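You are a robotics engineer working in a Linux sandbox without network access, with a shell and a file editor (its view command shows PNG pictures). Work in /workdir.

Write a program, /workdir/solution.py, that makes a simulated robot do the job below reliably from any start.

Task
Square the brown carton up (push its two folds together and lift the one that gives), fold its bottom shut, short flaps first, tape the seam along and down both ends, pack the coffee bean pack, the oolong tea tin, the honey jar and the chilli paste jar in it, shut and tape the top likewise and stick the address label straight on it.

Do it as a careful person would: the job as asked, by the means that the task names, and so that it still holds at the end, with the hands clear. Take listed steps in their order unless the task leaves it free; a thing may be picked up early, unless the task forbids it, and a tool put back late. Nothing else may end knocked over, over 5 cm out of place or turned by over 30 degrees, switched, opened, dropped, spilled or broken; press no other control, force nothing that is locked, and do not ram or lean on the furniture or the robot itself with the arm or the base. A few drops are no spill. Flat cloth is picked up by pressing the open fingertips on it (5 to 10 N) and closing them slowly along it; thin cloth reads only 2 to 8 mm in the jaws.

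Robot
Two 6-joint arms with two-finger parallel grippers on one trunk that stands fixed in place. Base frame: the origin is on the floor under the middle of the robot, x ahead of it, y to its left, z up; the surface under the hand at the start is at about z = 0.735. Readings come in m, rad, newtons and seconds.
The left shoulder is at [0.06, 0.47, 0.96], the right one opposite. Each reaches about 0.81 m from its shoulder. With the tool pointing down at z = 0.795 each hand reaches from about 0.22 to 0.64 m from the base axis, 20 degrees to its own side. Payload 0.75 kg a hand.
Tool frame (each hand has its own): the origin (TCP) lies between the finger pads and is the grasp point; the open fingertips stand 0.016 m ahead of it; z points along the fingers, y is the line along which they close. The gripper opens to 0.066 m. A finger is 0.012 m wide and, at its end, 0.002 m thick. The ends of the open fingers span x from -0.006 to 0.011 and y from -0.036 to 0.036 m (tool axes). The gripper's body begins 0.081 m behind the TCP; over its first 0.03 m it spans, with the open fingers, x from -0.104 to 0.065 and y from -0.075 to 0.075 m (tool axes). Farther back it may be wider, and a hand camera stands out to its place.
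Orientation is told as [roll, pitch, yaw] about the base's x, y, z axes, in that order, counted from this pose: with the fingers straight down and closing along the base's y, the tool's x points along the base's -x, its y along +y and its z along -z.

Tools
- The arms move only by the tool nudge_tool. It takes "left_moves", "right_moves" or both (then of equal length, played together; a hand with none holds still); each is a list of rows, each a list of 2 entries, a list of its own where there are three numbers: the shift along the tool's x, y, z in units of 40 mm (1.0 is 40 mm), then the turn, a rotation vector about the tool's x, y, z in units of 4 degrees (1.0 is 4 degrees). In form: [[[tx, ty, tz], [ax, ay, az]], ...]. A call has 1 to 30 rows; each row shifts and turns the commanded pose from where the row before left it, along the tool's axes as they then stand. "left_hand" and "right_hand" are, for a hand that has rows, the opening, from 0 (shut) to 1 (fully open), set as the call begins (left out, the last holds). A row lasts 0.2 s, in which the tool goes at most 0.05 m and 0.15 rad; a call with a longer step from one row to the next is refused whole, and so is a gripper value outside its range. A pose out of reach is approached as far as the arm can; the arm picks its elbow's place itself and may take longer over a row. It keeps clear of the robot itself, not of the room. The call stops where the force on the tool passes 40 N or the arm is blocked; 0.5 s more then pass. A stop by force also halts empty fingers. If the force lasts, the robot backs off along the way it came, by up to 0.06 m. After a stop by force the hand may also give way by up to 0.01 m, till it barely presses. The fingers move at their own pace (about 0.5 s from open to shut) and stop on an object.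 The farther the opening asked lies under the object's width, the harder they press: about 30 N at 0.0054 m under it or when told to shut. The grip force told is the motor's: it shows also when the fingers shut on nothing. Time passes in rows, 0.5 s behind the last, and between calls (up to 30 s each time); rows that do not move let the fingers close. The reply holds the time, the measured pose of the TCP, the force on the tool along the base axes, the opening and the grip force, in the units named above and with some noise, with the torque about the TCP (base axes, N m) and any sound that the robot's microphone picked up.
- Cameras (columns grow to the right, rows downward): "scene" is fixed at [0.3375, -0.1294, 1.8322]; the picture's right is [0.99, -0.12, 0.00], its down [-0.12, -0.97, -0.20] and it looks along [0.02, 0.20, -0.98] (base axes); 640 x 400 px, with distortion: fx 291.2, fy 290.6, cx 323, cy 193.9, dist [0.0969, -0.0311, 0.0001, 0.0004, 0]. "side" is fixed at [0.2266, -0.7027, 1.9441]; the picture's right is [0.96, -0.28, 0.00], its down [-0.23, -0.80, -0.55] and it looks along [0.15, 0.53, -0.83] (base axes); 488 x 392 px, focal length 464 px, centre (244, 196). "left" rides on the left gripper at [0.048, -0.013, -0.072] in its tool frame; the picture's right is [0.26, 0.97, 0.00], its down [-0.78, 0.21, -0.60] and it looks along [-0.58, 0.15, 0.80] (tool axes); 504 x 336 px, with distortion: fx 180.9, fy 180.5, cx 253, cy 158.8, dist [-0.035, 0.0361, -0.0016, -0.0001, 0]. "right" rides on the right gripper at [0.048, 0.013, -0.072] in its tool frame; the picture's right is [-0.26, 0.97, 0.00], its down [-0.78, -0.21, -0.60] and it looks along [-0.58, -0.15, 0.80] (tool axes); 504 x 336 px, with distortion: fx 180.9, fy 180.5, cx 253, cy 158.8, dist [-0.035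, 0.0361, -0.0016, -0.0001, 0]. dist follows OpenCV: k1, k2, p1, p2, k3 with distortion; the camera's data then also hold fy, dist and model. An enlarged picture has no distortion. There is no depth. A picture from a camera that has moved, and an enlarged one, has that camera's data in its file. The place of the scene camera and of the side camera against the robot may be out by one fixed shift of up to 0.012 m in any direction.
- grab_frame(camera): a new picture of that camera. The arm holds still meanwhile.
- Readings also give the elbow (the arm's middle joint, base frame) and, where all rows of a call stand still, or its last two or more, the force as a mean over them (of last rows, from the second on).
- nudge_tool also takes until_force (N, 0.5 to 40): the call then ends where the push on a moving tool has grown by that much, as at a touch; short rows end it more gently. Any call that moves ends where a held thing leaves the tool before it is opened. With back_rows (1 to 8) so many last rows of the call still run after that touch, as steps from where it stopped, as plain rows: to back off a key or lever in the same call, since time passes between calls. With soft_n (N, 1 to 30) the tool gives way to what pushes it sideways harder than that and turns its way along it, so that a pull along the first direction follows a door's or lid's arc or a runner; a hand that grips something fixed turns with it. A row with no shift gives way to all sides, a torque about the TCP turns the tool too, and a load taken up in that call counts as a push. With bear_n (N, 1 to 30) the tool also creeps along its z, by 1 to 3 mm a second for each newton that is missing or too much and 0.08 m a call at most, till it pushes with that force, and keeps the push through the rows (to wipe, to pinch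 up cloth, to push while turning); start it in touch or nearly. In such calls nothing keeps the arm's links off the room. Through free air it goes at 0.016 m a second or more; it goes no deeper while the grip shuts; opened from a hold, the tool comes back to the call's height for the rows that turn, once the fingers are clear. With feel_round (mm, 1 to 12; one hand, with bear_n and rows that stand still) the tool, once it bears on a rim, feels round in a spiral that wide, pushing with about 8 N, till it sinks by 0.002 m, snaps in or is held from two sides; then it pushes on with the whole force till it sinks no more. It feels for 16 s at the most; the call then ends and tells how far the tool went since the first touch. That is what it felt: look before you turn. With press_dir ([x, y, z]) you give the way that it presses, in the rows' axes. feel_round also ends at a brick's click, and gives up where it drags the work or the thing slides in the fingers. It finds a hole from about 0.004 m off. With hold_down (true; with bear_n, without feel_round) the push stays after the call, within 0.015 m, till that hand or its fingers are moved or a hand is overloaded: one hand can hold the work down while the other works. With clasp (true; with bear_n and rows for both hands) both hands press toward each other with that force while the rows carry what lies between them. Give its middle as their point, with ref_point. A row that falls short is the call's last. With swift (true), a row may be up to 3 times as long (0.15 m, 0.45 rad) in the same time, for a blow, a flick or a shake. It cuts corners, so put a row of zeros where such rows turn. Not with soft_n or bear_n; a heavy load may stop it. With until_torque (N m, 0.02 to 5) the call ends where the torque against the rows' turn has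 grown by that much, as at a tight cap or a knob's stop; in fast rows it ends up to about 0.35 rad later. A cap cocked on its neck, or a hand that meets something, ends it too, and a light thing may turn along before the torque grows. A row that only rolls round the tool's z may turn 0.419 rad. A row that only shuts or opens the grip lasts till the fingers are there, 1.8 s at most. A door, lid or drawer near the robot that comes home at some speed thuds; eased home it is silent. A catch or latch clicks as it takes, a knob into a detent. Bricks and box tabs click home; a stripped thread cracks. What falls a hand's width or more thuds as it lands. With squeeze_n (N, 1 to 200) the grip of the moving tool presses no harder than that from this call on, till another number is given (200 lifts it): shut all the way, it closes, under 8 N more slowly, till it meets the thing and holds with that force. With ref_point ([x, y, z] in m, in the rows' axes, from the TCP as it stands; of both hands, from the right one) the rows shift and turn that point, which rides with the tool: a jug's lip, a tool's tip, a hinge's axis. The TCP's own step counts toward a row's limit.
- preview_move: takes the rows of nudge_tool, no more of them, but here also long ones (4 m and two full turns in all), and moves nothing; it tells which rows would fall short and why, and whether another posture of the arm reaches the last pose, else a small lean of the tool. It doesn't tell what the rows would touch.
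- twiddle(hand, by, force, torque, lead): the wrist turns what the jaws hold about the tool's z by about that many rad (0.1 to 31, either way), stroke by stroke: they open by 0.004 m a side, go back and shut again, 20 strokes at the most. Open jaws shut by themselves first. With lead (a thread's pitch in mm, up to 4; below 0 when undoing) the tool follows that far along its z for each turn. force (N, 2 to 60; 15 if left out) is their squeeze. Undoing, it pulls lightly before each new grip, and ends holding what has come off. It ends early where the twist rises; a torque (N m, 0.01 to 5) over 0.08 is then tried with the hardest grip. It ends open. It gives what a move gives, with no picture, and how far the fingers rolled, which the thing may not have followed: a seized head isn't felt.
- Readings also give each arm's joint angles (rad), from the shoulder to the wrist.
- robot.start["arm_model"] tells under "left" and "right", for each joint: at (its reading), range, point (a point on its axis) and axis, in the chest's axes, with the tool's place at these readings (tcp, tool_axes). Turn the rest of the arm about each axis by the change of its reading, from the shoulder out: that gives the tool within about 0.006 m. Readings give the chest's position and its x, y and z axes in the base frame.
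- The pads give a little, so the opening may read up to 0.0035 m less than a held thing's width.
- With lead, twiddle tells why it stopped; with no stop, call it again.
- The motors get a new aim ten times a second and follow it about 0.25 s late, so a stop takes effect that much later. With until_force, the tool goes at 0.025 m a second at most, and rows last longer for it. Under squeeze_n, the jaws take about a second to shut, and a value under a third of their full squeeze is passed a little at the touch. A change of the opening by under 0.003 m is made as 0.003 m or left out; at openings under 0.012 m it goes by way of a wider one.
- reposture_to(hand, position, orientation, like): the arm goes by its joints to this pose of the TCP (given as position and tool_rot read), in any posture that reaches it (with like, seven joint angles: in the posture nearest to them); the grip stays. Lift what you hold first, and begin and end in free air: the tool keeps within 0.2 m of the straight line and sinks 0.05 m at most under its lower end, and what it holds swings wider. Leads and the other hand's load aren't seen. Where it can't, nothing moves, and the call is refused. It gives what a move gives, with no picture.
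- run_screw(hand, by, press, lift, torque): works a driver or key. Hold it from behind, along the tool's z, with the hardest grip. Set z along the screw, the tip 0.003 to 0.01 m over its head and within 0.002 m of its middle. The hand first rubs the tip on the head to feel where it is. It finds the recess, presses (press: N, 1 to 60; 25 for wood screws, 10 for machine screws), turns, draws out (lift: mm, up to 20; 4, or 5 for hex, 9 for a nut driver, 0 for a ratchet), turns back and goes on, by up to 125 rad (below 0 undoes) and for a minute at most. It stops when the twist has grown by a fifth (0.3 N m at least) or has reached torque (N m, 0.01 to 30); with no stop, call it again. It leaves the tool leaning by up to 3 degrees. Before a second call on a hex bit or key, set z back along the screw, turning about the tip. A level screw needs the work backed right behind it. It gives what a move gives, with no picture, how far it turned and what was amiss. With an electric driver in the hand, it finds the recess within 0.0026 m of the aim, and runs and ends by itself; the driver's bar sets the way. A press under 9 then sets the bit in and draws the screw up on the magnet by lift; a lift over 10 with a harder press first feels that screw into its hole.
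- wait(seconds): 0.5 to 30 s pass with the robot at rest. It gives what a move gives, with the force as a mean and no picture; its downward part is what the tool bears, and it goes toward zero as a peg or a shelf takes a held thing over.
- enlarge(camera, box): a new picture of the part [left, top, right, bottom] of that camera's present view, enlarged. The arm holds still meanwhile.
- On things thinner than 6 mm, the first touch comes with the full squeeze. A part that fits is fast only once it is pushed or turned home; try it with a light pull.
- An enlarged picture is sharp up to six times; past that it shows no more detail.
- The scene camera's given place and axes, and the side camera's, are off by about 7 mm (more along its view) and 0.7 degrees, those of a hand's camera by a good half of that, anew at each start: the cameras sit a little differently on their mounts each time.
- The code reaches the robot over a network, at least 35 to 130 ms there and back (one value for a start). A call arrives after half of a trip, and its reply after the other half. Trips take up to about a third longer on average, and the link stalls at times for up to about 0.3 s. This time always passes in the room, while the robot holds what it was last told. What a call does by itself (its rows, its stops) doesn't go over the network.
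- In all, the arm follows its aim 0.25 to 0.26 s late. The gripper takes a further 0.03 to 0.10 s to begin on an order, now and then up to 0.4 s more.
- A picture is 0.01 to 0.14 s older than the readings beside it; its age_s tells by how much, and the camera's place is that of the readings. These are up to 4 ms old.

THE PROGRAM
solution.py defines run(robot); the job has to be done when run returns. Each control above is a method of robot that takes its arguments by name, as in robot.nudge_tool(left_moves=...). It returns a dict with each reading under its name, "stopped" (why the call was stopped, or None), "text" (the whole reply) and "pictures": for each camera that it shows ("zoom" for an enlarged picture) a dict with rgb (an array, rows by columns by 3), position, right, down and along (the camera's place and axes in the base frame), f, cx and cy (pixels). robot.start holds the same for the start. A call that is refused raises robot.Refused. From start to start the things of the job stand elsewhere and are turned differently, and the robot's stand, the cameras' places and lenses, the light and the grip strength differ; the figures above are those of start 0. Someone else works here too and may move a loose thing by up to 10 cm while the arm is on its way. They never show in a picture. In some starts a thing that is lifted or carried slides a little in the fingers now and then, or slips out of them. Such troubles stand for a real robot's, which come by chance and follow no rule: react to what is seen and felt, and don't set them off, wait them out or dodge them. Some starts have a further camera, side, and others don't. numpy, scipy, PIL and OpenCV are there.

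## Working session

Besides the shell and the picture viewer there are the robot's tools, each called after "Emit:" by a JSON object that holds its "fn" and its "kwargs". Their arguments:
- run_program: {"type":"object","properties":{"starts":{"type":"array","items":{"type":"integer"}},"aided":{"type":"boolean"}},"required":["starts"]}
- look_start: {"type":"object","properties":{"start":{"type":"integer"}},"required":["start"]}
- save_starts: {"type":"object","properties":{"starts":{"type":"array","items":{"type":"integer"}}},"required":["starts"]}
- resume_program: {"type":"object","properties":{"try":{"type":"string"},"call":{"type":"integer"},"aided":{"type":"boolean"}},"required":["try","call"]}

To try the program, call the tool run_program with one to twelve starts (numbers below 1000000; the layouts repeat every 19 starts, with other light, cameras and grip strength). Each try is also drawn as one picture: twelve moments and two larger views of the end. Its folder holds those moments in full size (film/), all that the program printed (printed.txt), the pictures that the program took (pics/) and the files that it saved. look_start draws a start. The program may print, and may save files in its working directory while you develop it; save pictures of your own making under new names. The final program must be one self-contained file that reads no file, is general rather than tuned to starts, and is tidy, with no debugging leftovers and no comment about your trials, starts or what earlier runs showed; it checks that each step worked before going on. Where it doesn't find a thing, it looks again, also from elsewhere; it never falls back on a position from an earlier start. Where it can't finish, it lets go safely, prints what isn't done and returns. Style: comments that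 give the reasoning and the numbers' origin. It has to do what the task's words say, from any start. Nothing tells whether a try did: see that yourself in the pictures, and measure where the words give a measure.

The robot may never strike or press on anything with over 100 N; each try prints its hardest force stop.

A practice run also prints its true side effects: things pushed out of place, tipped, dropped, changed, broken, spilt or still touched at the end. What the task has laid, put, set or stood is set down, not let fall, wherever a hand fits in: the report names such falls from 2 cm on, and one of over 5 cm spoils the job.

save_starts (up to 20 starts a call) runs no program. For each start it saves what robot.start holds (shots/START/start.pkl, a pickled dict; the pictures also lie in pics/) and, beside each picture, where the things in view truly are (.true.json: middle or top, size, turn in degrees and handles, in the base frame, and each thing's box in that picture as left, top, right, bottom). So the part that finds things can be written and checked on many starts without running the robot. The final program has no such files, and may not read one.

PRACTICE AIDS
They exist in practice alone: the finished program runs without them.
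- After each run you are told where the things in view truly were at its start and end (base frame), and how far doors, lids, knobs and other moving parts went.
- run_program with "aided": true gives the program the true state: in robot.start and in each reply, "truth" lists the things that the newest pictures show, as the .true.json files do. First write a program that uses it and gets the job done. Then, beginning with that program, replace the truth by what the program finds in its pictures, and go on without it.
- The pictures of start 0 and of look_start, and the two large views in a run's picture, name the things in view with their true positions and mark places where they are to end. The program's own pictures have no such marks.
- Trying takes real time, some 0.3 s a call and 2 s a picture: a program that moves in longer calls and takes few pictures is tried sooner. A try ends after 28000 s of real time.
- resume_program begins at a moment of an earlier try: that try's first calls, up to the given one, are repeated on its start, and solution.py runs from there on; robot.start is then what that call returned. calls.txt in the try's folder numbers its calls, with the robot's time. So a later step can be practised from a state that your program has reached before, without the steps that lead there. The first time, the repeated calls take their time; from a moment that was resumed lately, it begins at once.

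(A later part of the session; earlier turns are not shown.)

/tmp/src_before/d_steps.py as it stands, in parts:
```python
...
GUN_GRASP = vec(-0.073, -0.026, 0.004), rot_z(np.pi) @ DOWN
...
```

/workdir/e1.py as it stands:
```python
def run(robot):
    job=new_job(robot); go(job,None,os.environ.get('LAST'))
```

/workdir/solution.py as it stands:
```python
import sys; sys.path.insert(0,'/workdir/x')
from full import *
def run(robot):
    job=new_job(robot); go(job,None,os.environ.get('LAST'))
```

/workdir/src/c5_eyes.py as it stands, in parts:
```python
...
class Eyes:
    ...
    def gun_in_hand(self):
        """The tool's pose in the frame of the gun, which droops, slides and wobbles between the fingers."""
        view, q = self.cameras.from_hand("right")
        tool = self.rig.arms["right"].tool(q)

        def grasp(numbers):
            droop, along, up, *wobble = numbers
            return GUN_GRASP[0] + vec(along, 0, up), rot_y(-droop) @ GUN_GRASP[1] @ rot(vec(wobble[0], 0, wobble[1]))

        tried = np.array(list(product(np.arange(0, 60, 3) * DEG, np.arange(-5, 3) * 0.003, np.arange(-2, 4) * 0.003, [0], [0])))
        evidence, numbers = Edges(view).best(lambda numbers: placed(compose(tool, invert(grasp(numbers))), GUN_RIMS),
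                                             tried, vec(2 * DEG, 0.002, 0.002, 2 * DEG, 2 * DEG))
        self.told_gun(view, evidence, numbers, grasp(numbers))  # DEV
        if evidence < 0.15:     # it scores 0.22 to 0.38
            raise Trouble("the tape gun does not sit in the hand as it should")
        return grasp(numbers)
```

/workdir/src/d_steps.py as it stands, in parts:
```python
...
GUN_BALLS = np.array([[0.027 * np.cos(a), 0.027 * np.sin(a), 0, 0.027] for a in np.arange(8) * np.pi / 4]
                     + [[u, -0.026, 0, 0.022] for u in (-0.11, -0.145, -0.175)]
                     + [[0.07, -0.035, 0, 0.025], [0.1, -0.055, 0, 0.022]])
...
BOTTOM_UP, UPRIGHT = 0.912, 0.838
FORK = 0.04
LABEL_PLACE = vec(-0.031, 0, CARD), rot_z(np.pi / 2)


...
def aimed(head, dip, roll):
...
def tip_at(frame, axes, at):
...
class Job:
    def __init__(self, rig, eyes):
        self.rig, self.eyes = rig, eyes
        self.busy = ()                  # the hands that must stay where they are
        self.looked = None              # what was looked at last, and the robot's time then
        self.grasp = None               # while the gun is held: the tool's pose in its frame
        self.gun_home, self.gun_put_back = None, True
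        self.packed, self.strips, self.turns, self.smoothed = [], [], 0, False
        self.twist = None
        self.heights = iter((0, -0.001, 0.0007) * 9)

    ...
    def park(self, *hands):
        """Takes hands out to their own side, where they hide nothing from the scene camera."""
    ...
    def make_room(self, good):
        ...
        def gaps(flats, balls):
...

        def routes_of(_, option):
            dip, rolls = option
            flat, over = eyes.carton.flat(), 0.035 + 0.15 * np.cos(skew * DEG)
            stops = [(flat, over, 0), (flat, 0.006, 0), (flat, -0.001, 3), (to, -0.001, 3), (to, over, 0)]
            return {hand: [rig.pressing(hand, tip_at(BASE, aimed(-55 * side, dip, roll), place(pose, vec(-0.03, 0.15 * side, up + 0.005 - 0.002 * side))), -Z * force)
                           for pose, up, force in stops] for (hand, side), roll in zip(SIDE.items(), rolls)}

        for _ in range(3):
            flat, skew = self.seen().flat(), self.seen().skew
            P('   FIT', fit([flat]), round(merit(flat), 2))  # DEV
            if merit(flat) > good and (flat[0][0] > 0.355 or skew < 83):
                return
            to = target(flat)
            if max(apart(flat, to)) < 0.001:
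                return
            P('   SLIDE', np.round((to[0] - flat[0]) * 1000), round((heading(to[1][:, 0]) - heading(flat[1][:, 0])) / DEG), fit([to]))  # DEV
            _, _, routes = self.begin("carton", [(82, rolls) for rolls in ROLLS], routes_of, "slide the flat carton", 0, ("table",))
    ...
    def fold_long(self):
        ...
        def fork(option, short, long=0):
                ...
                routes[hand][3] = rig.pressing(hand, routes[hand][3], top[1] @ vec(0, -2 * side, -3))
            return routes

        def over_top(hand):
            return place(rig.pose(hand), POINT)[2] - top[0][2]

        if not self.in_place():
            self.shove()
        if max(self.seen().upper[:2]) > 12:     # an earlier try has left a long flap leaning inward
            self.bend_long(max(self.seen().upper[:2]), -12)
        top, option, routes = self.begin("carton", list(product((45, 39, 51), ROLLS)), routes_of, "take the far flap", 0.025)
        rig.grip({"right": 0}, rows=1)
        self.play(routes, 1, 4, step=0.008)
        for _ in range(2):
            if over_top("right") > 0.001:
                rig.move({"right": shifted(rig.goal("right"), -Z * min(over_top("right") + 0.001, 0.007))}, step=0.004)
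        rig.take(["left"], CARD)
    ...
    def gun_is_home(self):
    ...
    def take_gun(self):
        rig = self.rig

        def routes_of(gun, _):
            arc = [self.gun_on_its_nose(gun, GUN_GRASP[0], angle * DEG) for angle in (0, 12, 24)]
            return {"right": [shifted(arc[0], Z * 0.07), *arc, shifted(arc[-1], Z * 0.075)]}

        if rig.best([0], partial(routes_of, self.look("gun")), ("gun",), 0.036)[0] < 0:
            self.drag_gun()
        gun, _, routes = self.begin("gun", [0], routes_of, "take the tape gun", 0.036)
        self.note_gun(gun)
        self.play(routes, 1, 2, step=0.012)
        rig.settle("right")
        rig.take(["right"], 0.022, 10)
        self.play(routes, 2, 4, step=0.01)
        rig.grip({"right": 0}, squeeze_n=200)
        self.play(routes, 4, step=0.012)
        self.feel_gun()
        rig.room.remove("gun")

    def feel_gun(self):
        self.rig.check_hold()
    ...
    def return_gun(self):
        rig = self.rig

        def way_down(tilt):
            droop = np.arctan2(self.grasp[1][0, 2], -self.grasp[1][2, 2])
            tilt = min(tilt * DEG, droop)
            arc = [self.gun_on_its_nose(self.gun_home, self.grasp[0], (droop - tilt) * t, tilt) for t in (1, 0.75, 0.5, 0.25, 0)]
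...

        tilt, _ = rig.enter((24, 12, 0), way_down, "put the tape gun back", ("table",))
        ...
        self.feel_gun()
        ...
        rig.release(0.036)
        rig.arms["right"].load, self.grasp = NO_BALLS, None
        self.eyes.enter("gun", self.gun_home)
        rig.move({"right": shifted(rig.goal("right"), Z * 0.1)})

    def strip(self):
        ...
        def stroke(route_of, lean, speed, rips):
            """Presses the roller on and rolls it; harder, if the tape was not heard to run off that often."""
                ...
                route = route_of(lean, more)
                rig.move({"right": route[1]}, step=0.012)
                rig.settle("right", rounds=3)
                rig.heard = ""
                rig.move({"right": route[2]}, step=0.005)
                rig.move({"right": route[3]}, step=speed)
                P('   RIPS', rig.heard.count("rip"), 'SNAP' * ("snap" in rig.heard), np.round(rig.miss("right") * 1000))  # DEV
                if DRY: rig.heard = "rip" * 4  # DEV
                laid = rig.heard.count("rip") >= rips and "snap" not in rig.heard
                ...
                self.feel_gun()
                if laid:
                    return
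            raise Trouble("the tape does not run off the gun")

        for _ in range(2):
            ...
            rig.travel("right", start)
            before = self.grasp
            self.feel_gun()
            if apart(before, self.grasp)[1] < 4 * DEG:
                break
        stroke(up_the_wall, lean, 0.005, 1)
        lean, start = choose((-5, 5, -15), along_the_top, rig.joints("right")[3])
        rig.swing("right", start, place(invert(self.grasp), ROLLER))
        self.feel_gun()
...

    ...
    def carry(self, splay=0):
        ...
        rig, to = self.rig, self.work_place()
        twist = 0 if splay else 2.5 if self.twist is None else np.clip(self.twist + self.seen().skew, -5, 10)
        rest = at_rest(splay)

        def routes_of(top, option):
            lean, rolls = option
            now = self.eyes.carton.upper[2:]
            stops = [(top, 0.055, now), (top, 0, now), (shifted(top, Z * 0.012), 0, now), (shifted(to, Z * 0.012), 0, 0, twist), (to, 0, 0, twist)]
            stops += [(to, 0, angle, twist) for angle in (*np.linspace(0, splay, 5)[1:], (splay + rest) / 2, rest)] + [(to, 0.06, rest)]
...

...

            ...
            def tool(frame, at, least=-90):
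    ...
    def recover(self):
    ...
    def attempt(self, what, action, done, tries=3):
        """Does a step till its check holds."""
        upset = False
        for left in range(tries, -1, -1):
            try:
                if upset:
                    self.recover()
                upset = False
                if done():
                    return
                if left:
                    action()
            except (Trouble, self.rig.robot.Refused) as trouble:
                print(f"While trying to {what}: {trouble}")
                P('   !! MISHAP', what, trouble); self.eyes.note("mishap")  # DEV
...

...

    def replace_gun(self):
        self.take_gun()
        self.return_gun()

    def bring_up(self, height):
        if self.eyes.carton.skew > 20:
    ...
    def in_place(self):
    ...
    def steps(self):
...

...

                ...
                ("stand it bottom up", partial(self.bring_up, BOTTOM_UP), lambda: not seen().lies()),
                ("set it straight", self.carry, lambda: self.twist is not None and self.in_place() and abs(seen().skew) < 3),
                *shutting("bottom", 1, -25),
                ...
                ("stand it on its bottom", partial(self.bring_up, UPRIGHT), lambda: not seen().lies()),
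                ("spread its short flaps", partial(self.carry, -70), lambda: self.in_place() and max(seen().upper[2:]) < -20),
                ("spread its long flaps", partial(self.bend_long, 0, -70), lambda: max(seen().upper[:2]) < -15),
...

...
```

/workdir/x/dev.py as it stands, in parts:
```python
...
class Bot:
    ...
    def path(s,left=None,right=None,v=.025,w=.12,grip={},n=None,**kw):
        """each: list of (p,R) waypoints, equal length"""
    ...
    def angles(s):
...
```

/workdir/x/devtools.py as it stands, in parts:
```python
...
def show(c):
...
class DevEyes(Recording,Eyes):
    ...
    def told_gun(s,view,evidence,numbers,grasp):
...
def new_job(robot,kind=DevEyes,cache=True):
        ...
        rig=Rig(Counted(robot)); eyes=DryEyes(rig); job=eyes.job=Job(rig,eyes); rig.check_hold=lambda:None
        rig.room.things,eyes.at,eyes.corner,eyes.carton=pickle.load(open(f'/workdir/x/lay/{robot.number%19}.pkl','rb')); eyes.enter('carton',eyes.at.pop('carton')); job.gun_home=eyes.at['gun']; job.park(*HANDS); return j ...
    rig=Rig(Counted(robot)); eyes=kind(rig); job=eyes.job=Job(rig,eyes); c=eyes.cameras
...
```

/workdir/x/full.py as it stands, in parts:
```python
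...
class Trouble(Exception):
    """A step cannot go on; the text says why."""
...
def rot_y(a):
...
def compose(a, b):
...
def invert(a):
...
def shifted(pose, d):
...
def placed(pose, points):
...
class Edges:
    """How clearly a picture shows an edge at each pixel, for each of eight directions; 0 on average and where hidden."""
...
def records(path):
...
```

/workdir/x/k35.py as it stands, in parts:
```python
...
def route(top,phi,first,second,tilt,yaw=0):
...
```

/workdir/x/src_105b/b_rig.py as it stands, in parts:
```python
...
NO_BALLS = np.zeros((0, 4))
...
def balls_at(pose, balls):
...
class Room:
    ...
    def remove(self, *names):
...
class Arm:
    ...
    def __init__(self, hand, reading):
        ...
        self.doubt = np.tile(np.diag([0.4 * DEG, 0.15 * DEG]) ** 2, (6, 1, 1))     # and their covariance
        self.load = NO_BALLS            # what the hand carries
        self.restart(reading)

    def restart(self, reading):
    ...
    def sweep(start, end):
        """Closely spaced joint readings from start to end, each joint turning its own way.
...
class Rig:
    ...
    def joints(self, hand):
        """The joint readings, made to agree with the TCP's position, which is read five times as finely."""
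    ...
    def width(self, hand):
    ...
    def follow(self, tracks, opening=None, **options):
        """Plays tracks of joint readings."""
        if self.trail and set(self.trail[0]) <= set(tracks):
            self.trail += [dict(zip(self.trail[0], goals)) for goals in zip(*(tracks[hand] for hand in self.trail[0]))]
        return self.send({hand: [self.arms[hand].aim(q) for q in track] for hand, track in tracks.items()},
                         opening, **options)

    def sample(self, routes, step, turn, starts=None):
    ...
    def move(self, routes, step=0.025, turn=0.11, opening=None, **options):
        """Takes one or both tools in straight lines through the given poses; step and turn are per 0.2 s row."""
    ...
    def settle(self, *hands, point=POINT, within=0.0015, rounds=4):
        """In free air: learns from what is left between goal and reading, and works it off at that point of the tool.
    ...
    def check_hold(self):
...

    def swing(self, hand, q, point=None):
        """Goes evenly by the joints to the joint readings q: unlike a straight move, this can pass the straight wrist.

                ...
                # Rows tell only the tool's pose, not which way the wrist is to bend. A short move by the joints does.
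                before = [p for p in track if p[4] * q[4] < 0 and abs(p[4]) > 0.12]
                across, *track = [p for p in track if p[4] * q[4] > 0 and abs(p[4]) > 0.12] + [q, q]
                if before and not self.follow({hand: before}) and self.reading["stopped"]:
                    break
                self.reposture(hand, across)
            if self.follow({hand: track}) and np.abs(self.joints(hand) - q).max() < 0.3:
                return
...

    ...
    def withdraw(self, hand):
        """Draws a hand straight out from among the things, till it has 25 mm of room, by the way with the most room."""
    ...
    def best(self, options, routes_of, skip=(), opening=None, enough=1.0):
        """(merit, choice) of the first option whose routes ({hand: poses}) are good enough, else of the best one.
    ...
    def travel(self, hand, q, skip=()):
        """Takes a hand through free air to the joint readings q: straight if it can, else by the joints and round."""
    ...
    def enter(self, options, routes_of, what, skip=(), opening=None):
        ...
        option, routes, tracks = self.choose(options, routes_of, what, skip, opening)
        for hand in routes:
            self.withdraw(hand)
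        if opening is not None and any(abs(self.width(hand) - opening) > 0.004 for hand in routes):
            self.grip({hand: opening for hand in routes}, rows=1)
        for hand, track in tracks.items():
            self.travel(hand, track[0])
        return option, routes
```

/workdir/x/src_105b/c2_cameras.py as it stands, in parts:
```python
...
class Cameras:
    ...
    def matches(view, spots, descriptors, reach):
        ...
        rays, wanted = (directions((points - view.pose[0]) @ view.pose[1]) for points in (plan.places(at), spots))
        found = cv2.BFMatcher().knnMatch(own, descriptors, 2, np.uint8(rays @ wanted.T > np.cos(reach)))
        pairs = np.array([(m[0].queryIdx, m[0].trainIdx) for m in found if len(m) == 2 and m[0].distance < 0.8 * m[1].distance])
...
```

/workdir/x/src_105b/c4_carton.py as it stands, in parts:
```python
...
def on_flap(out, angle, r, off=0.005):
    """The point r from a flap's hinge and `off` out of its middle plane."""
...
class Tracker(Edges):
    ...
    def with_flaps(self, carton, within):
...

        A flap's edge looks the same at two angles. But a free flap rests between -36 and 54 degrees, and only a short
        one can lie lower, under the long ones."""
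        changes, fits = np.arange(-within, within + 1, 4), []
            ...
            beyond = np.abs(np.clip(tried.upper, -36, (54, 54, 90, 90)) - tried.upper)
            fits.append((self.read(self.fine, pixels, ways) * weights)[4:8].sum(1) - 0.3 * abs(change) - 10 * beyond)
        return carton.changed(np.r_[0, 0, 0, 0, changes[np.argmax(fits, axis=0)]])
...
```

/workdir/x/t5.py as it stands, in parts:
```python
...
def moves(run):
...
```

```bash
cd /workdir && python3 - <<'EOF'
import sys; sys.path.insert(0,'/workdir/x'); from sub import sub
sub('src/c4_carton.py','''        A flap's edge looks the same at two angles. But a free flap rests between -36 and 54 degrees, and only a short
        one can lie lower, under the long ones."""''','''        A flap's edge looks the same at two angles. But a free flap rests between -36 and 54 degrees, and only a short
        one can lie lower, under the long ones. Hinges are left out: a flap that is seen edge on would pass for one."""''',
'weights)[4:8].sum(1) - 0.3','weights)[4:8, 8:].sum(1) - 0.3')
sub('src/c2_cameras.py','np.uint8(rays @ wanted.T > np.cos(reach))','np.array([wanted @ ray > np.cos(reach) for ray in rays], np.uint8)')
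sub('src/c5_eyes.py','''        """The tool's pose in the frame of the gun, which droops, slides and wobbles between the fingers."""
''','''        """The tool's pose in the frame of the gun, which droops, slides and wobbles between the fingers; None if it does not show."""
''','        tried = np.array(list(product(np.arange(0, 60, 3) * DEG, np.arange(-5, 3)<<>>        return grasp(numbers)\n','''        for droops, alongs, ups in ((range(0, 60, 3), range(-15, 9, 3), range(-6, 12, 3)), (range(-12, 60, 4), range(-60, 12, 4), range(-8, 28, 4))):
            tried = np.array(list(product(droops, alongs, ups, [0], [0]))) * vec(DEG, 0.001, 0.001, 0, 0)
            evidence, numbers = edges.best(lambda numbers: placed(compose(tool, invert(grasp(numbers))), GUN_RIMS),
                                           tried, vec(2 * DEG, 0.002, 0.002, 2 * DEG, 2 * DEG))
            self.told_gun(view, evidence, numbers, grasp(numbers))  # DEV
            if evidence > 0.21:     # it scores 0.24 to 0.39 where it is, and up to 0.19 elsewhere
                return grasp(numbers)
''','''                return grasp(numbers)
        return grasp(numbers)
''','''                return grasp(numbers)
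        return None
''','''        tool = self.rig.arms["right"].tool(q)

        def grasp''','''        tool, edges = self.rig.arms["right"].tool(q), Edges(view)

        def grasp''')
sub('src/b_rig.py',
'''        self.load = NO_BALLS            # what the hand carries
''','''        self.load = NO_BALLS            # what the hand carries
        self.way_in = [reading]         # its goals since it last went through free air
''',
'''            self.trail += [dict(zip(self.trail[0], goals)) for goals in zip(*(tracks[hand] for hand in self.trail[0]))]
''','''            self.trail += [dict(zip(self.trail[0], goals)) for goals in zip(*(tracks[hand] for hand in self.trail[0]))]
        for hand, track in tracks.items():
            self.arms[hand].way_in += list(track)
''',
'''    def swing(self, hand, q, point=None):''','''    def back_out(self):
        """Takes empty hands out from among the things by the way they came in, till they have 25 mm of room."""
        tracks = {}
        for hand, arm in self.arms.items():
            off = np.abs(np.array(arm.way_in) - arm.goal).sum(1)
            way = arm.way_in[np.argmax(off < off.min() + 0.02)::-1]
            count = np.argmax(np.r_[self.gaps(hand, way, HANDS)[:-1] > 0.025, True])
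            if count:
                tracks[hand] = way[:count + 1]
        if tracks:
            rows = max(map(len, tracks.values()))
            self.follow({hand: track + track[-1:] * (rows - len(track)) for hand, track in tracks.items()})
        for arm in self.arms.values():
            arm.way_in = [arm.goal]

    def swing(self, hand, q, point=None):''',
'        for _ in range(3):\n            track = list(arm.sweep(arm.goal, q))','        for bend in (0.12, 0.25, 0.4):\n            track = list(arm.sweep(arm.goal, q))',
'''                before = [p for p in track if p[4] * q[4] < 0 and abs(p[4]) > 0.12]
                across, *track = [p for p in track if p[4] * q[4] > 0 and abs(p[4]) > 0.12] + [q, q]
''','''                before = [p for p in track if p[4] * q[4] < 0 and abs(p[4]) > bend]
                across, *track = [p for p in track if p[4] * q[4] > 0 and abs(p[4]) > bend] + [q, q]
''',
'''            if self.follow({hand: track}) and np.abs(self.joints(hand) - q).max() < 0.3:''',
'''            if self.joints(hand)[4] * q[4] > 0 and self.follow({hand: track}) and np.abs(self.joints(hand) - q).max() < 0.3:''',
'''            self.travel(hand, track[0])
''','''            self.travel(hand, track[0])
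            self.arms[hand].way_in = [track[0]]
''',
'''        for hand in routes:
            self.withdraw(hand)
        if opening''','''        for hand in routes:
            self.withdraw(hand)
            self.arms[hand].way_in = [self.arms[hand].goal]
        if opening''')
sub('src/d_steps.py',
'''            # The right tip keeps as near to the left one's line<<>>            left = [shifted(fork(option, -10)''',
'''            # The right hand keeps 30 mm to the near side, out of the far flap's way, and square to the carton: turned,
            # it would come down on the near flap's corner.
            right = [tip_at(top, aimed(90, 45, option[1][1]), on_flap(-Y, a, 0.05, 0.006) - X * 0.028) for a in (-10, 36, 66, 92)]
''',
'''        if max(self.seen().upper[:2]) > 12:     # an earlier try''','''        if self.again and max(self.seen().upper[:2]) > 12:      # an earlier try''',
'''            now = self.eyes.carton.upper[2:]
''','''            now = np.minimum(self.eyes.carton.upper[2:], 8)        # leaning farther inward, the hands would meet
''',
'''        self.twist = None
''','''        self.twist = 2.5
        self.again = False              # whether the present step has been tried before
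''',
'''        twist = 0 if splay else 2.5 if self.twist is None else np.clip(self.twist + self.seen().skew, -5, 10)''',
'''        twist = 0 if splay else np.clip(self.twist + self.seen().skew * self.again, -5, 10)''',
'lambda: self.twist is not None and self.in_place() and','lambda: self.in_place() and',
'''        self.feel_gun()
        rig.room.remove("gun")

    def feel_gun(self):<<>>    def return_gun(self):''','''        self.grasp = GUN_GRASP[0], rot_y(-24 * DEG) @ GUN_GRASP[1]
        rig.room.remove("gun")
        self.feel_gun()

    def feel_gun(self):
        """Looks how the gun sits in the hand. Returns whether that is firm enough to tape with: the fingers well on its
        handle, and not levered apart by it."""
        self.rig.check_hold()
        seen = self.eyes.gun_in_hand()
        self.grasp = seen or self.grasp
        self.rig.arms["right"].load = balls_at(invert(self.grasp), GUN_BALLS)
        slid = self.grasp[0] - GUN_GRASP[0]
        return seen is not None and slid[0] > -0.025 and slid[2] < 0.012 and self.rig.width("right") < 0.024

    def check_gun(self):
        if not self.feel_gun():
            raise Trouble("the tape gun has slid in the fingers")

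''',
'''                rig.move({"right": route[1]}, step=0.012)
                rig.settle("right", rounds=3)
                rig.heard = ""
''','''                rig.move({"right": route[1]}, step=0.012)
                if rig.width("right") > 0.0235 or not rig.settle("right", rounds=3):      # the gun leans on something
                    rig.move({"right": route[0]}, step=0.012)
                    self.check_gun()
                    continue
                rig.heard = ""
''',
'''                self.feel_gun()
                if laid:
                    return
''','''                if laid:
                    return
                self.check_gun()
''',
'''            before = self.grasp
            self.feel_gun()
''','''            before = self.grasp
            self.check_gun()
''',
'''        stroke(up_the_wall, lean, 0.005, 1)
''','''        stroke(up_the_wall, lean, 0.005, 1)
        self.check_gun()
''',
'''        self.feel_gun()
        stroke(along_the_top, lean, 0.006, 2)
''','''        self.check_gun()
        stroke(along_the_top, lean, 0.006, 2)
        self.feel_gun()
''',
'''        rig.arms["right"].load, self.grasp = NO_BALLS, None
        self.park(*HANDS)
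''','''        rig.arms["right"].load, self.grasp = NO_BALLS, None
        rig.back_out()
        self.park(*HANDS)
''',
'''        upset = False
        for left in range(tries, -1, -1):<<>>            except (Trouble, self.rig.robot.Refused)''','''        upset = False
        for count in range(tries + 1):
            self.again = count > 0
            try:
                if upset:
                    self.recover()
                upset = False
                if self.again and done():
                    return
                if count < tries:
                    action()
''',
'''    def replace_gun(self):
        self.take_gun()
        self.return_gun()
''','''    def replace_gun(self):
        if not self.gun_is_home():
            self.take_gun()
            self.return_gun()
''')
EOF
grep -n "def go" -A32 x/devtools.py; grep -n "gun_in_hand" x/devtools.py
```

```text
179:def go(job,first=None,last=None):
180-    names='ready square up1 carry1 short1 long1 tape1a turn1 tape1b gun1 lay up2 carry2 splay coffee chilli honey oolong unsplay short2 long2 tape2a turn2 tape2b gun2 back label smooth'.split()
181-    steps=[(n,*s[1:]) for n,s in zip(names,job.steps(),strict=True)]
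182-    for name,*step in steps[names.index(first) if first else 0:names.index(last)+1 if last else None]:
183-        job.eyes.step=name; P('STEP',name)
184-        try: job.attempt(name,*step)
185-        except Exception as e:
186-            if not isinstance(e,Trouble): P(traceback.format_exc()); DRY and traceback.print_exc()
187-            P('TROUBLE',name,e); job.eyes.note('trouble')
188-            if DRY: print('TROUBLE',name,e)
189-            return False
190-        job.eyes.stage(name)
191-    job.park(*HANDS); job.eyes.note('end'); P('DONE'); return True
192-class Fake:
193-    "kinematic stand-in for dry runs of experiments"
194-    Refused=type('Refused',(Exception,),{})
195-    def __init__(s,start):
196-        s.number=start; s.start=pickle.load(open(f'/workdir/shots/{start%19}/start.pkl','rb')); s.start.pop('truth',0)
197-        s.r=dict(s.start); s.r['text']=''; s.r['stopped']=None; s.rows=0
198-    def _go(s,**kw):
199-        for h in HANDS:
200-            s.r[h+'_joint angles']=np.insert(Fake.rig.arms[h].goal,2,0); s.r[h+'_position']=forward(h,Fake.rig.arms[h].goal)[0]
201-            if h+'_hand' in kw: s.r[h+'_width']=kw[h+'_hand']*MAX_OPENING
202-        s.rows+=max(len(kw.get('left_moves',[])),len(kw.get('right_moves',[])))+3; s.r['time']=s.rows*.2
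203-        return dict(s.r)
204-    nudge_tool=reposture_to=wait=_go
205-_init=Rig.__init__
206-def _init2(s,*a): _init(s,*a); Fake.rig=s
207-Rig.__init__=_init2
208-_track=Arm.track
209-def _track2(s,poses,start):
210-    out=_track(s,poses,start)
211-    if out is None and sys._getframe(1).f_code.co_name=='move':
151:    def gun_in_hand(s): return GUN_GRASP[0],rot_y(-float(os.environ.get('PHI',27))*DEG)@GUN_GRASP[1]
```

```bash
cd /workdir && python3 - <<'EOF'
import sys; sys.path.insert(0,'/workdir/x')
from ds import *
import collections
c=collections.Counter(); odd=[]
for d in sorted(glob.glob('/workdir/runs/10[125]_*/rec.pkl')):
    for r in records(os.path.dirname(d)):
        if r['kind']=='gun':
            c[round(r['w']['right'],4)]+=1
            s=(r['found'][0]-GUN_GRASP[0])*1000
            if s[0]<-18 or s[2]>8 or r['w']['right']>.023: odd.append((d[14:25],r['n'],r['w']['right'],np.round(s)))
print(sorted(c.items())); [print(*o) for o in odd]
from t5 import moves
for run in ('105_start41','105_start47','105_start56'):
    M=moves(run); print(collections.Counter(round(m[9],4) for m in M if m[0]=='right' and .02<m[9]<.028).most_common(20))
EOF
```

```text
[(0.0216, 44), (0.0217, 208), (0.0218, 121), (0.0219, 6), (0.022, 17), (0.0221, 7), (0.0222, 3), (0.0223, 4), (0.0224, 4), (0.0225, 1), (0.0226, 2), (0.0227, 4), (0.0229, 1), (0.023, 2), (0.0241, 1), (0.0244, 1)]
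102_start42 388 0.0218 [-19.   0.  -5.]
105_start40 267 0.0217 [-19.   0.   0.]
105_start40 632 0.0244 [-16.   0.  -4.]
105_start40 642 0.0241 [-16.   0.  -5.]
[(0.0217, 87), (0.0218, 8), (0.022, 8), (0.0221, 7), (0.025, 5), (0.0257, 2)]
[(0.0217, 89), (0.022, 16), (0.0248, 5), (0.0224, 4)]
[(0.0217, 83), (0.0221, 10), (0.025, 9), (0.0219, 3), (0.0222, 2), (0.0223, 1)]
```

```bash
cd /workdir && python3 - <<'EOF'
import sys; sys.path.insert(0,'/workdir/x'); from sub import sub
sub('src/d_steps.py',
'''                if rig.width("right") > 0.0235 or not rig.settle("right", rounds=3):      # the gun leans on something
''','''                if rig.width("right") < LEVERED:
                    rig.settle("right", rounds=3)
                if rig.width("right") >= LEVERED:       # the gun has slid, and come down on something
''','self.rig.width("right") < 0.024','self.rig.width("right") < LEVERED',
'FORK = 0.04\n','''FORK = 0.04
LEVERED = 0.0236                    # the gun's handle reads 21.6 to 23 mm; more, and it is prising the fingers apart
''')
EOF
python3 build.py e1.py && time NOISE=1 ./dry $(seq 0 18) 2>&1 | tail -24 | cut -c1-200
```

```text
    f=getattr(s._r,k)
AttributeError: 'Fake' object has no attribute 'enlarge'
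TROUBLE ready 'Fake' object has no attribute 'enlarge'
layout 13 sim 7 s cpu 0 s 
    f=getattr(s._r,k)
AttributeError: 'Fake' object has no attribute 'enlarge'
TROUBLE ready 'Fake' object has no attribute 'enlarge'
layout 14 sim 8 s cpu 0 s 
    f=getattr(s._r,k)
AttributeError: 'Fake' object has no attribute 'enlarge'
TROUBLE ready 'Fake' object has no attribute 'enlarge'
layout 15 sim 7 s cpu 0 s 
    f=getattr(s._r,k)
AttributeError: 'Fake' object has no attribute 'enlarge'
TROUBLE ready 'Fake' object has no attribute 'enlarge'
layout 16 sim 8 s cpu 0 s 
    f=getattr(s._r,k)
AttributeError: 'Fake' object has no attribute 'enlarge'
TROUBLE ready 'Fake' object has no attribute 'enlarge'
layout 17 sim 7 s cpu 0 s 
    f=getattr(s._r,k)
AttributeError: 'Fake' object has no attribute 'enlarge'
TROUBLE ready 'Fake' object has no attribute 'enlarge'
layout 18 sim 7 s cpu 0 s 
real	0m4.722s
user	0m7.978s
sys	0m0.939s
```

```bash
cd /workdir && sed -n 139,178p x/devtools.py; grep -n "def get_ready\|get_ready" x/devtools.py
```

```text
class DryEyes(Recording,Eyes):
    def view_of(s,*a): pass
    def expect(s,**c):
        Eyes.expect(s,**c); k=float(os.environ.get('NOISE',0)); who=sys._getframe(1).f_code.co_name
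        if k and who not in('hold','fold_long','strip','expect_lying') or k and c.get('upper')==(48,48,60,60) or k and who=='expect_lying' and c['skew']==3:
            k*=.3 if who=='push' else 2 if s.carton.lies() else 1
            s.enter_carton(s.carton.changed(np.r_[np.random.uniform(-1,1,3)*[10,10,6]*k,np.zeros(5)]))
    def find(s,name,*a): return name!='label' or 'label' in s.room.things
    def moved(s,*a): return False
    def taped_to(s): return np.ones(6,bool)
    def label_turn(s,e): return 0.
    def in_place(s,*a): return True
    def gun_in_hand(s): return GUN_GRASP[0],rot_y(-float(os.environ.get('PHI',27))*DEG)@GUN_GRASP[1]
def fit_frame(eyes):
    eyes.rig.robot.grab_frame(camera='scene'); T=eyes.rig.robot.truth
    pairs=[(true_pose(T,n)[0][:2],p[0][:2]) for n,p in [*eyes.at.items(),('carton',eyes.carton.flat())] if true_pose(T,n)]; a,b=map(np.array,zip(*pairs))
    f=least_squares(lambda x:(a@rot_z(x[0]*DEG)[:2,:2].T+x[1:]-b).ravel()*1000,np.zeros(3),loss='soft_l1'); FRAME[:]=f.x; P('FRAME',f.x,'res',np.round(f.fun))
def new_job(robot,kind=DevEyes,cache=True):
    if DRY:
        rig=Rig(Counted(robot)); eyes=DryEyes(rig); job=eyes.job=Job(rig,eyes); rig.check_hold=lambda:None
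        rig.room.things,eyes.at,eyes.corner,eyes.carton=pickle.load(open(f'/workdir/x/lay/{robot.number%19}.pkl','rb')); eyes.enter('carton',eyes.at.pop('carton')); job.gun_home=eyes.at['gun']; job.park(*HANDS); return job
    rig=Rig(Counted(robot)); eyes=kind(rig); job=eyes.job=Job(rig,eyes); c=eyes.cameras
    f='/workdir/x/cache/%s.pkl'%'_'.join('%.4f'%v for v in c.given.pose[0])
    if cache and os.path.exists(f):
        c.scene_error,c.mount_error,arms=pickle.load(open(f,'rb'))
        for h in HANDS: rig.arms[h].offset,rig.arms[h].base=arms[h]
        rig.room.put("all", BASE, (vec(0.6, 0, 0.78), vec(0.6, 1, 0.05)), (vec(0.8, 0, 0.87), vec(0.17, 0.8, 0.17)),(vec(0.8, 0.8, 1), vec(0.31, 0.29, 1)))
        job.park(*HANDS); rig.room.remove('all'); eyes.take_stock(); job.gun_home=eyes.at['gun']
    else:
        job.get_ready()
        out=(c.scene_error,c.mount_error,{h:(rig.arms[h].offset,rig.arms[h].base) for h in HANDS})
        try: pickle.dump(out,open(f,'wb'))
        except OSError: pickle.dump(out,open('cache_'+os.path.basename(f),'wb'))
    if robot.start.get('truth'): fit_frame(eyes)
    eyes.stage('ready'); return job
def resume(robot,run,name,kind=None):
    job,n,FRAME[:]=pickle.load(open(f'/workdir/runs/{run}/ck_{name}.pkl','rb'))
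    job.rig.robot=Counted(robot,n); Fake.rig=job.rig; job.looked=None
    if kind: job.eyes.__class__=kind
    return job
168:        job.get_ready()
```

```bash
cd /workdir && python3 - <<'EOF'
import sys; sys.path.insert(0,'/workdir/x'); from sub import sub
sub('x/devtools.py',"names.index(first) if first else 0:","names.index(first) if first else 1:",
"    if kind: job.eyes.__class__=kind\n","    if kind: job.eyes.__class__=kind\n    job.again=False\n    for a in job.rig.arms.values(): a.way_in=[a.goal]\n")
EOF
python3 build.py e1.py && time NOISE=1 ./dry $(seq 0 18) 2>&1 | tail -24 | cut -c1-200; grep -h "MISHAP" /tmp/dry/*/log.txt | sort | uniq -c; grep -h "CHOICE" /tmp/dry/*/log.txt | awk '{for(i=1;i<=NF;i++) if($i ~ /^-?[0-9]\.[0-9]+$/){ if($i<0.5) print; break}}' | cut -c1-100 | sort | head -40
```

```text
layout 0 sim 1014 s cpu 10 s pack the chilli paste jar 0.65; pack the honey jar 0.96
layout 1 sim 1064 s cpu 11 s pack the chilli paste jar 0.65; pack the honey jar 0.96; fold the near flap 0.86
layout 3 sim 1112 s cpu 15 s lay the carton down 0.63 30; carry the carton 0.67; pack the coffee bean pack 0.69; pack the chilli paste jar 0.55; pack the honey jar 0.95
layout 2 sim 1093 s cpu 25 s squeeze the folds 0.95; open the carton out 0.67; pack the chilli paste jar 0.65; pack the honey jar 0.96; fold the near flap 0.69
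layout 4 sim 1080 s cpu 13 s carry the carton 0.86; pack the chilli paste jar 0.65; pack the honey jar 0.96; fold the near flap 0.67
layout 5 sim 1030 s cpu 10 s take the tape gun 0.88 0; take the tape gun 0.88 0; pack the chilli paste jar 0.65; pack the honey jar 0.96; take the tape gun 0.88 0; take the tape gun 0.88 0
layout 7 sim 1022 s cpu 10 s pack the chilli paste jar 0.69; pack the honey jar 0.96
layout 6 sim 1072 s cpu 22 s slide the flat carton 0.87; fold the near flap 0.96; tape 0.6; carry the carton 0.49; pack the chilli paste jar 0.69; pack the honey jar 0.96; smooth the label 0.99
layout 8 sim 1057 s cpu 13 s squeeze the folds 0.92; take the tape gun 0.89 0; take the tape gun 0.89 0; carry the carton 0.5; pack the chilli paste jar 0.69; pack the honey jar 0.96; take the tape gu
layout 9 sim 1102 s cpu 12 s take the tape gun 0.66 0; take the tape gun 0.66 0; pack the coffee bean pack 0.92; pack the chilli paste jar 0.55; pack the honey jar 0.95; take the tape gun 0.66 0; take
layout 10 sim 1064 s cpu 11 s take the tape gun 0.56 0; take the tape gun 0.56 0; pack the chilli paste jar 0.69; pack the honey jar 0.96; take the tape gun 0.56 0; tape 0.84; take the tape gun 0.56 0
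layout 11 sim 1046 s cpu 16 s take the tape gun 0.73 0; take the tape gun 0.73 0; bend the long flaps 0.98; pack the coffee bean pack 0.94; pack the chilli paste jar 0.55; pack the honey jar 0.95; ben
layout 12 sim 1024 s cpu 11 s stand the carton up 0.97; pack the chilli paste jar 0.69; pack the honey jar 0.96
layout 13 sim 1067 s cpu 13 s stand the carton up 0.88; tape 0.84; pack the chilli paste jar 0.69; pack the honey jar 0.96; fold the near flap 0.76; move the carton 0.85; smooth the label 0.93
layout 14 sim 1036 s cpu 10 s pack the chilli paste jar 0.65; pack the honey jar 0.96
layout 15 sim 1065 s cpu 12 s pack the chilli paste jar 0.69; pack the honey jar 0.96
layout 16 sim 1065 s cpu 19 s pack the chilli paste jar 0.65; pack the honey jar 0.96
layout 17 sim 1014 s cpu 15 s pack the chilli paste jar 0.65; pack the honey jar 0.96
layout 18 sim 1080 s cpu 14 s pack the chilli paste jar 0.69; pack the honey jar 0.96
   CHOICE carry the carton 0.49 (-10, (1, 1))
real	2m22.886s
user	4m34.584s
sys	0m1.360s
```

```bash
cd /workdir && cp -r src x/src_106 && python3 build.py && python3 -m pyflakes solution.py 2>&1 | head; grep -n "DRY\|P(\|sys\.\|os\.\|note(\|told\|log_" solution.py | head; python3 -c "import solution; print('ok')"; wc -l solution.py
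```

```text
python3.13: No module named pyflakes
1201:    corners = np.array([table.grid[row, col] for col, row in cv2.approxPolyDP(cv2.convexHull(patch), 6, True)[:, 0]])
ok
2678 solution.py
```

Emit:
{"fn": "run_program", "kwargs": {"starts": [60,61,63,69]}}

```text
start 60: the program ran to its end; ended at 1577 s after 827 calls; force stops 0; side effects: none; picture: runs/106_start60/film.png
truly, at the start (base frame, m): brown carton middle [0.373, 0.016, 0.737], turned -91.0 degrees; coffee bean pack middle [0.516, 0.232, 0.779], turned -172.0 degrees; brown carton inside top [0.329, 0.017, 0.813], turned -91.0 degrees; oolong tea tin middle [0.427, 0.219, 0.776], turned -172.0 degrees; honey jar middle [0.503, 0.321, 0.771], turned -172.0 degrees; chilli paste jar middle [0.414, 0.308, 0.765], turned -172.0 degrees; address label middle [0.394, -0.456, 0.81], turned -90.0 degrees; brown carton back wall middle [0.37, -0.133, 0.746], turned to 178.0 degrees (shut 90.0, open 0.0); brown carton back bottom flap middle [0.282, -0.132, 0.746], turned to 0.0 degrees (shut 90.0, open 0.0); brown carton back top flap middle [0.459, -0.135, 0.746], turned to 0.0 degrees (shut 90.0, open 0.0); brown carton front bottom flap middle [0.285, 0.018, 0.737], turned to 0.0 degrees (shut 90.0, open 0.0); brown carton left wall middle [0.374, 0.051, 0.743], turned to 2.0 degrees (shut 90.0, open 0.0); flat produce tray middle [0.465, 0.27, 0.742], turned -172.0 degrees; brown carton left bottom flap middle [0.289, 0.053, 0.743], turned to 0.0 degrees (shut 90.0, open 0.0); brown carton front top flap middle [0.462, 0.015, 0.737], turned to 0.0 degrees (shut 90.0, open 0.0); brown carton left top flap middle [0.459, 0.05, 0.743], turned to 0.0 degrees (shut 90.0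, open 0.0)
truly, at the end (base frame, m): brown carton middle [0.484, 0.028, 0.787], turned -90.0 degrees; coffee bean pack middle [0.407, 0.117, 0.781], turned 0.0 degrees; brown carton inside top [0.407, 0.028, 0.743], turned -90.0 degrees; oolong tea tin middle [0.405, -0.048, 0.778], turned -112.0 degrees; honey jar middle [0.405, 0.014, 0.769], turned 8.0 degrees; chilli paste jar middle [0.41, 0.07, 0.767], turned 7.0 degrees; address label middle [0.376, 0.023, 0.84], turned 0.0 degrees
truly, parts that move: brown carton back wall turns from 90 (shut) to 0 (open) degrees: 178 at the start, 45 to 178 on the way, 91 at the end; brown carton back bottom flap turns from 90 (shut) to 0 (open) degrees: 0 at the start, -0.3 to 90.3 on the way, 90 at the end; brown carton back top flap turns from 90 (shut) to 0 (open) degrees: 0 at the start, -56.1 to 90.3 on the way, 90.3 at the end; brown carton front bottom flap turns from 90 (shut) to 0 (open) degrees: 0 at the start, -0.5 to 90.3 on the way, 90 at the end; brown carton left wall turns from 90 (shut) to 0 (open) degrees: 2 at the start, 2 to 135 on the way, 89 at the end; brown carton left bottom flap turns from 90 (shut) to 0 (open) degrees: 0 at the start, -0.3 to 91.5 on the way, 89.7 at the end; brown carton front top flap turns from 90 (shut) to 0 (open) degrees: 0 at the start, -58.9 to 90.3 on the way, 90.1 at the end; brown carton left top flap turns from 90 (shut) to 0 (open) degrees: 0 at the start, -43.4 to 92.6 on the way, 89.9 at the end

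start 61: the program ran to its end; ended at 1563 s after 815 calls; force stops 0; side effects: none; picture: runs/106_start61/film.png
truly, at the start (base frame, m): brown carton middle [0.375, 0.031, 0.737], turned -84.0 degrees; coffee bean pack middle [0.396, 0.375, 0.779], turned -49.0 degrees; brown carton inside top [0.331, 0.026, 0.813], turned -84.0 degrees; oolong tea tin middle [0.455, 0.307, 0.776], turned -49.0 degrees; honey jar middle [0.328, 0.316, 0.771], turned -49.0 degrees; chilli paste jar middle [0.387, 0.248, 0.765], turned -49.0 degrees; address label middle [0.394, -0.456, 0.81], turned -90.0 degrees; brown carton back wall middle [0.392, -0.118, 0.746], turned to 178.0 degrees (shut 90.0, open 0.0); brown carton back bottom flap middle [0.303, -0.128, 0.746], turned to 0.0 degrees (shut 90.0, open 0.0); flat produce tray middle [0.391, 0.312, 0.742], turned -49.0 degrees; brown carton front bottom flap middle [0.287, 0.021, 0.737], turned to 0.0 degrees (shut 90.0, open 0.0); brown carton back top flap middle [0.48, -0.108, 0.746], turned to 0.0 degrees (shut 90.0, open 0.0); brown carton left wall middle [0.372, 0.066, 0.743], turned to 2.0 degrees (shut 90.0, open 0.0); brown carton left bottom flap middle [0.287, 0.057, 0.743], turned to 0.0 degrees (shut 90.0, open 0.0); brown carton front top flap middle [0.464, 0.041, 0.737], turned to 0.0 degrees (shut 90.0, open 0.0); brown carton left top flap middle [0.456, 0.075, 0.743], turned to 0.0 degrees (shut 90.0, open 0.0)
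truly, at the end (base frame, m): brown carton middle [0.483, 0.026, 0.787], turned -89.0 degrees; coffee bean pack middle [0.405, 0.114, 0.781], turned -180.0 degrees; brown carton inside top [0.406, 0.024, 0.743], turned -89.0 degrees; oolong tea tin middle [0.405, -0.052, 0.778], turned 135.0 degrees; honey jar middle [0.405, 0.014, 0.769], turned 137.0 degrees; chilli paste jar middle [0.405, 0.066, 0.767], turned -169.0 degrees; address label middle [0.377, 0.022, 0.84], turned 2.0 degrees
truly, parts that move: brown carton back wall turns from 90 (shut) to 0 (open) degrees: 178 at the start, 45 to 178 on the way, 89.3 at the end; brown carton back bottom flap turns from 90 (shut) to 0 (open) degrees: 0 at the start, -0.4 to 90.3 on the way, 90 at the end; brown carton front bottom flap turns from 90 (shut) to 0 (open) degrees: 0 at the start, 0 to 90.3 on the way, 90 at the end; brown carton back top flap turns from 90 (shut) to 0 (open) degrees: 0 at the start, -57.9 to 90.3 on the way, 90.3 at the end; brown carton left wall turns from 90 (shut) to 0 (open) degrees: 2 at the start, 2 to 135 on the way, 90.7 at the end; brown carton left bottom flap turns from 90 (shut) to 0 (open) degrees: 0 at the start, -3 to 90 on the way, 89.7 at the end; brown carton front top flap turns from 90 (shut) to 0 (open) degrees: 0 at the start, -54.9 to 90.3 on the way, 90.2 at the end; brown carton left top flap turns from 90 (shut) to 0 (open) degrees: 0 at the start, -43.4 to 96.1 on the way, 89.9 at the end

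start 63: the program ran to its end; ended at 1551 s after 837 calls; force stops 0; side effects: none; picture: runs/106_start63/film.png
truly, at the start (base frame, m): brown carton middle [0.445, 0.229, 0.737], turned -90.0 degrees; coffee bean pack middle [0.482, 0.45, 0.779], turned -158.0 degrees; brown carton inside top [0.4, 0.229, 0.813], turned -90.0 degrees; oolong tea tin middle [0.399, 0.417, 0.776], turned -158.0 degrees; honey jar middle [0.449, 0.533, 0.771], turned -158.0 degrees; chilli paste jar middle [0.366, 0.5, 0.765], turned -158.0 degrees; address label middle [0.444, -0.256, 0.81], turned -90.0 degrees; label feeder middle [0.47, -0.256, 0.772], turned -90.0 degrees; flat produce tray middle [0.424, 0.475, 0.742], turned -158.0 degrees; brown carton left bottom flap middle [0.36, 0.264, 0.743], turned to 0.0 degrees (shut 90.0, open 0.0); brown carton left wall middle [0.445, 0.264, 0.743], turned to 2.0 degrees (shut 90.0, open 0.0); brown carton front bottom flap middle [0.356, 0.229, 0.737], turned to 0.0 degrees (shut 90.0, open 0.0); brown carton left top flap middle [0.53, 0.264, 0.743], turned to 0.0 degrees (shut 90.0, open 0.0)
truly, at the end (base frame, m): brown carton middle [0.477, 0.128, 0.787], turned -91.0 degrees; coffee bean pack middle [0.403, 0.222, 0.781], turned -1.0 degrees; brown carton inside top [0.401, 0.13, 0.743], turned -91.0 degrees; oolong tea tin middle [0.399, 0.053, 0.778], turned 22.0 degrees; honey jar middle [0.401, 0.12, 0.769], turned -101.0 degrees; chilli paste jar middle [0.4, 0.173, 0.767], turned 139.0 degrees; address label middle [0.374, 0.125, 0.84], turned -3.0 degrees
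truly, parts that move: brown carton left bottom flap turns from 90 (shut) to 0 (open) degrees: 0 at the start, -23.6 to 93 on the way, 89.7 at the end; brown carton left wall turns from 90 (shut) to 0 (open) degrees: 2 at the start, 2 to 135 on the way, 90.5 at the end; brown carton front bottom flap turns from 90 (shut) to 0 (open) degrees: 0 at the start, -0.2 to 90.3 on the way, 90 at the end; brown carton left top flap turns from 90 (shut) to 0 (open) degrees: 0 at the start, -43.3 to 90.7 on the way, 89.9 at the end; brown carton front top flap turns from 90 (shut) to 0 (open) degrees: 0 at the start, -53.4 to 90.3 on the way, 90.1 at the end; brown carton back bottom flap turns from 90 (shut) to 0 (open) degrees: 0 at the start, 0 to 90.3 on the way, 90 at the end; brown carton back wall turns from 90 (shut) to 0 (open) degrees: 178 at the start, 45 to 178 on the way, 89.5 at the end; brown carton right bottom flap turns from 90 (shut) to 0 (open) degrees: -0 at the start, -23.9 to 90 on the way, 89.7 at the end

start 69: the program ran to its end; ended at 1583 s after 812 calls; force stops 0; side effects: none; picture: runs/106_start69/film.png
truly, at the start (base frame, m): brown carton middle [0.436, 0.242, 0.737], turned -95.0 degrees; coffee bean pack middle [0.496, 0.608, 0.779], turned -66.0 degrees; brown carton inside top [0.391, 0.245, 0.813], turned -95.0 degrees; oolong tea tin middle [0.534, 0.526, 0.776], turned -66.0 degrees; honey jar middle [0.414, 0.57, 0.771], turned -66.0 degrees; chilli paste jar middle [0.452, 0.488, 0.765], turned -66.0 degrees; address label middle [0.444, -0.256, 0.81], turned -90.0 degrees; brown carton back bottom flap middle [0.335, 0.1, 0.746], turned to 0.0 degrees (shut 90.0, open 0.0); brown carton back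 wall middle [0.423, 0.092, 0.746], turned to 178.0 degrees (shut 90.0, open 0.0); red tape gun middle [0.448, -0.112, 0.764], turned 0.0 degrees; brown carton front bottom flap middle [0.347, 0.249, 0.737], turned to 0.0 degrees (shut 90.0, open 0.0); brown carton back top flap middle [0.512, 0.085, 0.746], turned to 0.0 degrees (shut 90.0, open 0.0); brown carton left bottom flap middle [0.354, 0.284, 0.743], turned to 0.0 degrees (shut 90.0, open 0.0); flat produce tray middle [0.474, 0.548, 0.742], turned -66.0 degrees; brown carton left wall middle [0.439, 0.277, 0.743], turned to 2.0 degrees (shut 90.0, open 0.0); brown carton front top flap middle [0.524, 0.234, 0.737], turned to 0.0 degrees (shut 90.0, open 0.0)
truly, at the end (base frame, m): brown carton middle [0.486, 0.103, 0.787], turned -92.0 degrees; coffee bean pack middle [0.413, 0.197, 0.781], turned -1.0 degrees; oolong tea tin middle [0.404, 0.031, 0.778], turned 114.0 degrees; honey jar middle [0.409, 0.097, 0.769], turned -35.0 degrees; chilli paste jar middle [0.41, 0.148, 0.767], turned -128.0 degrees; address label middle [0.379, 0.104, 0.84], turned -2.0 degrees
truly, parts that move: brown carton back bottom flap turns from 90 (shut) to 0 (open) degrees: 0 at the start, 0 to 90.3 on the way, 90 at the end; brown carton back wall turns from 90 (shut) to 0 (open) degrees: 178 at the start, 45 to 178 on the way, 89.7 at the end; brown carton front bottom flap turns from 90 (shut) to 0 (open) degrees: 0 at the start, 0 to 90.3 on the way, 90 at the end; brown carton back top flap turns from 90 (shut) to 0 (open) degrees: 0 at the start, -59.8 to 90.3 on the way, 90.2 at the end; brown carton left bottom flap turns from 90 (shut) to 0 (open) degrees: 0 at the start, -12.3 to 90 on the way, 89.7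 at the end; brown carton left wall turns from 90 (shut) to 0 (open) degrees: 2 at the start, 2 to 135 on the way, 90.3 at the end; brown carton front top flap turns from 90 (shut) to 0 (open) degrees: 0 at the start, -57.6 to 90.3 on the way, 90.1 at the end; brown carton left top flap turns from 90 (shut) to 0 (open) degrees: 0 at the start, -43.5 to 95.4 on the way, 89.9 at the end
```

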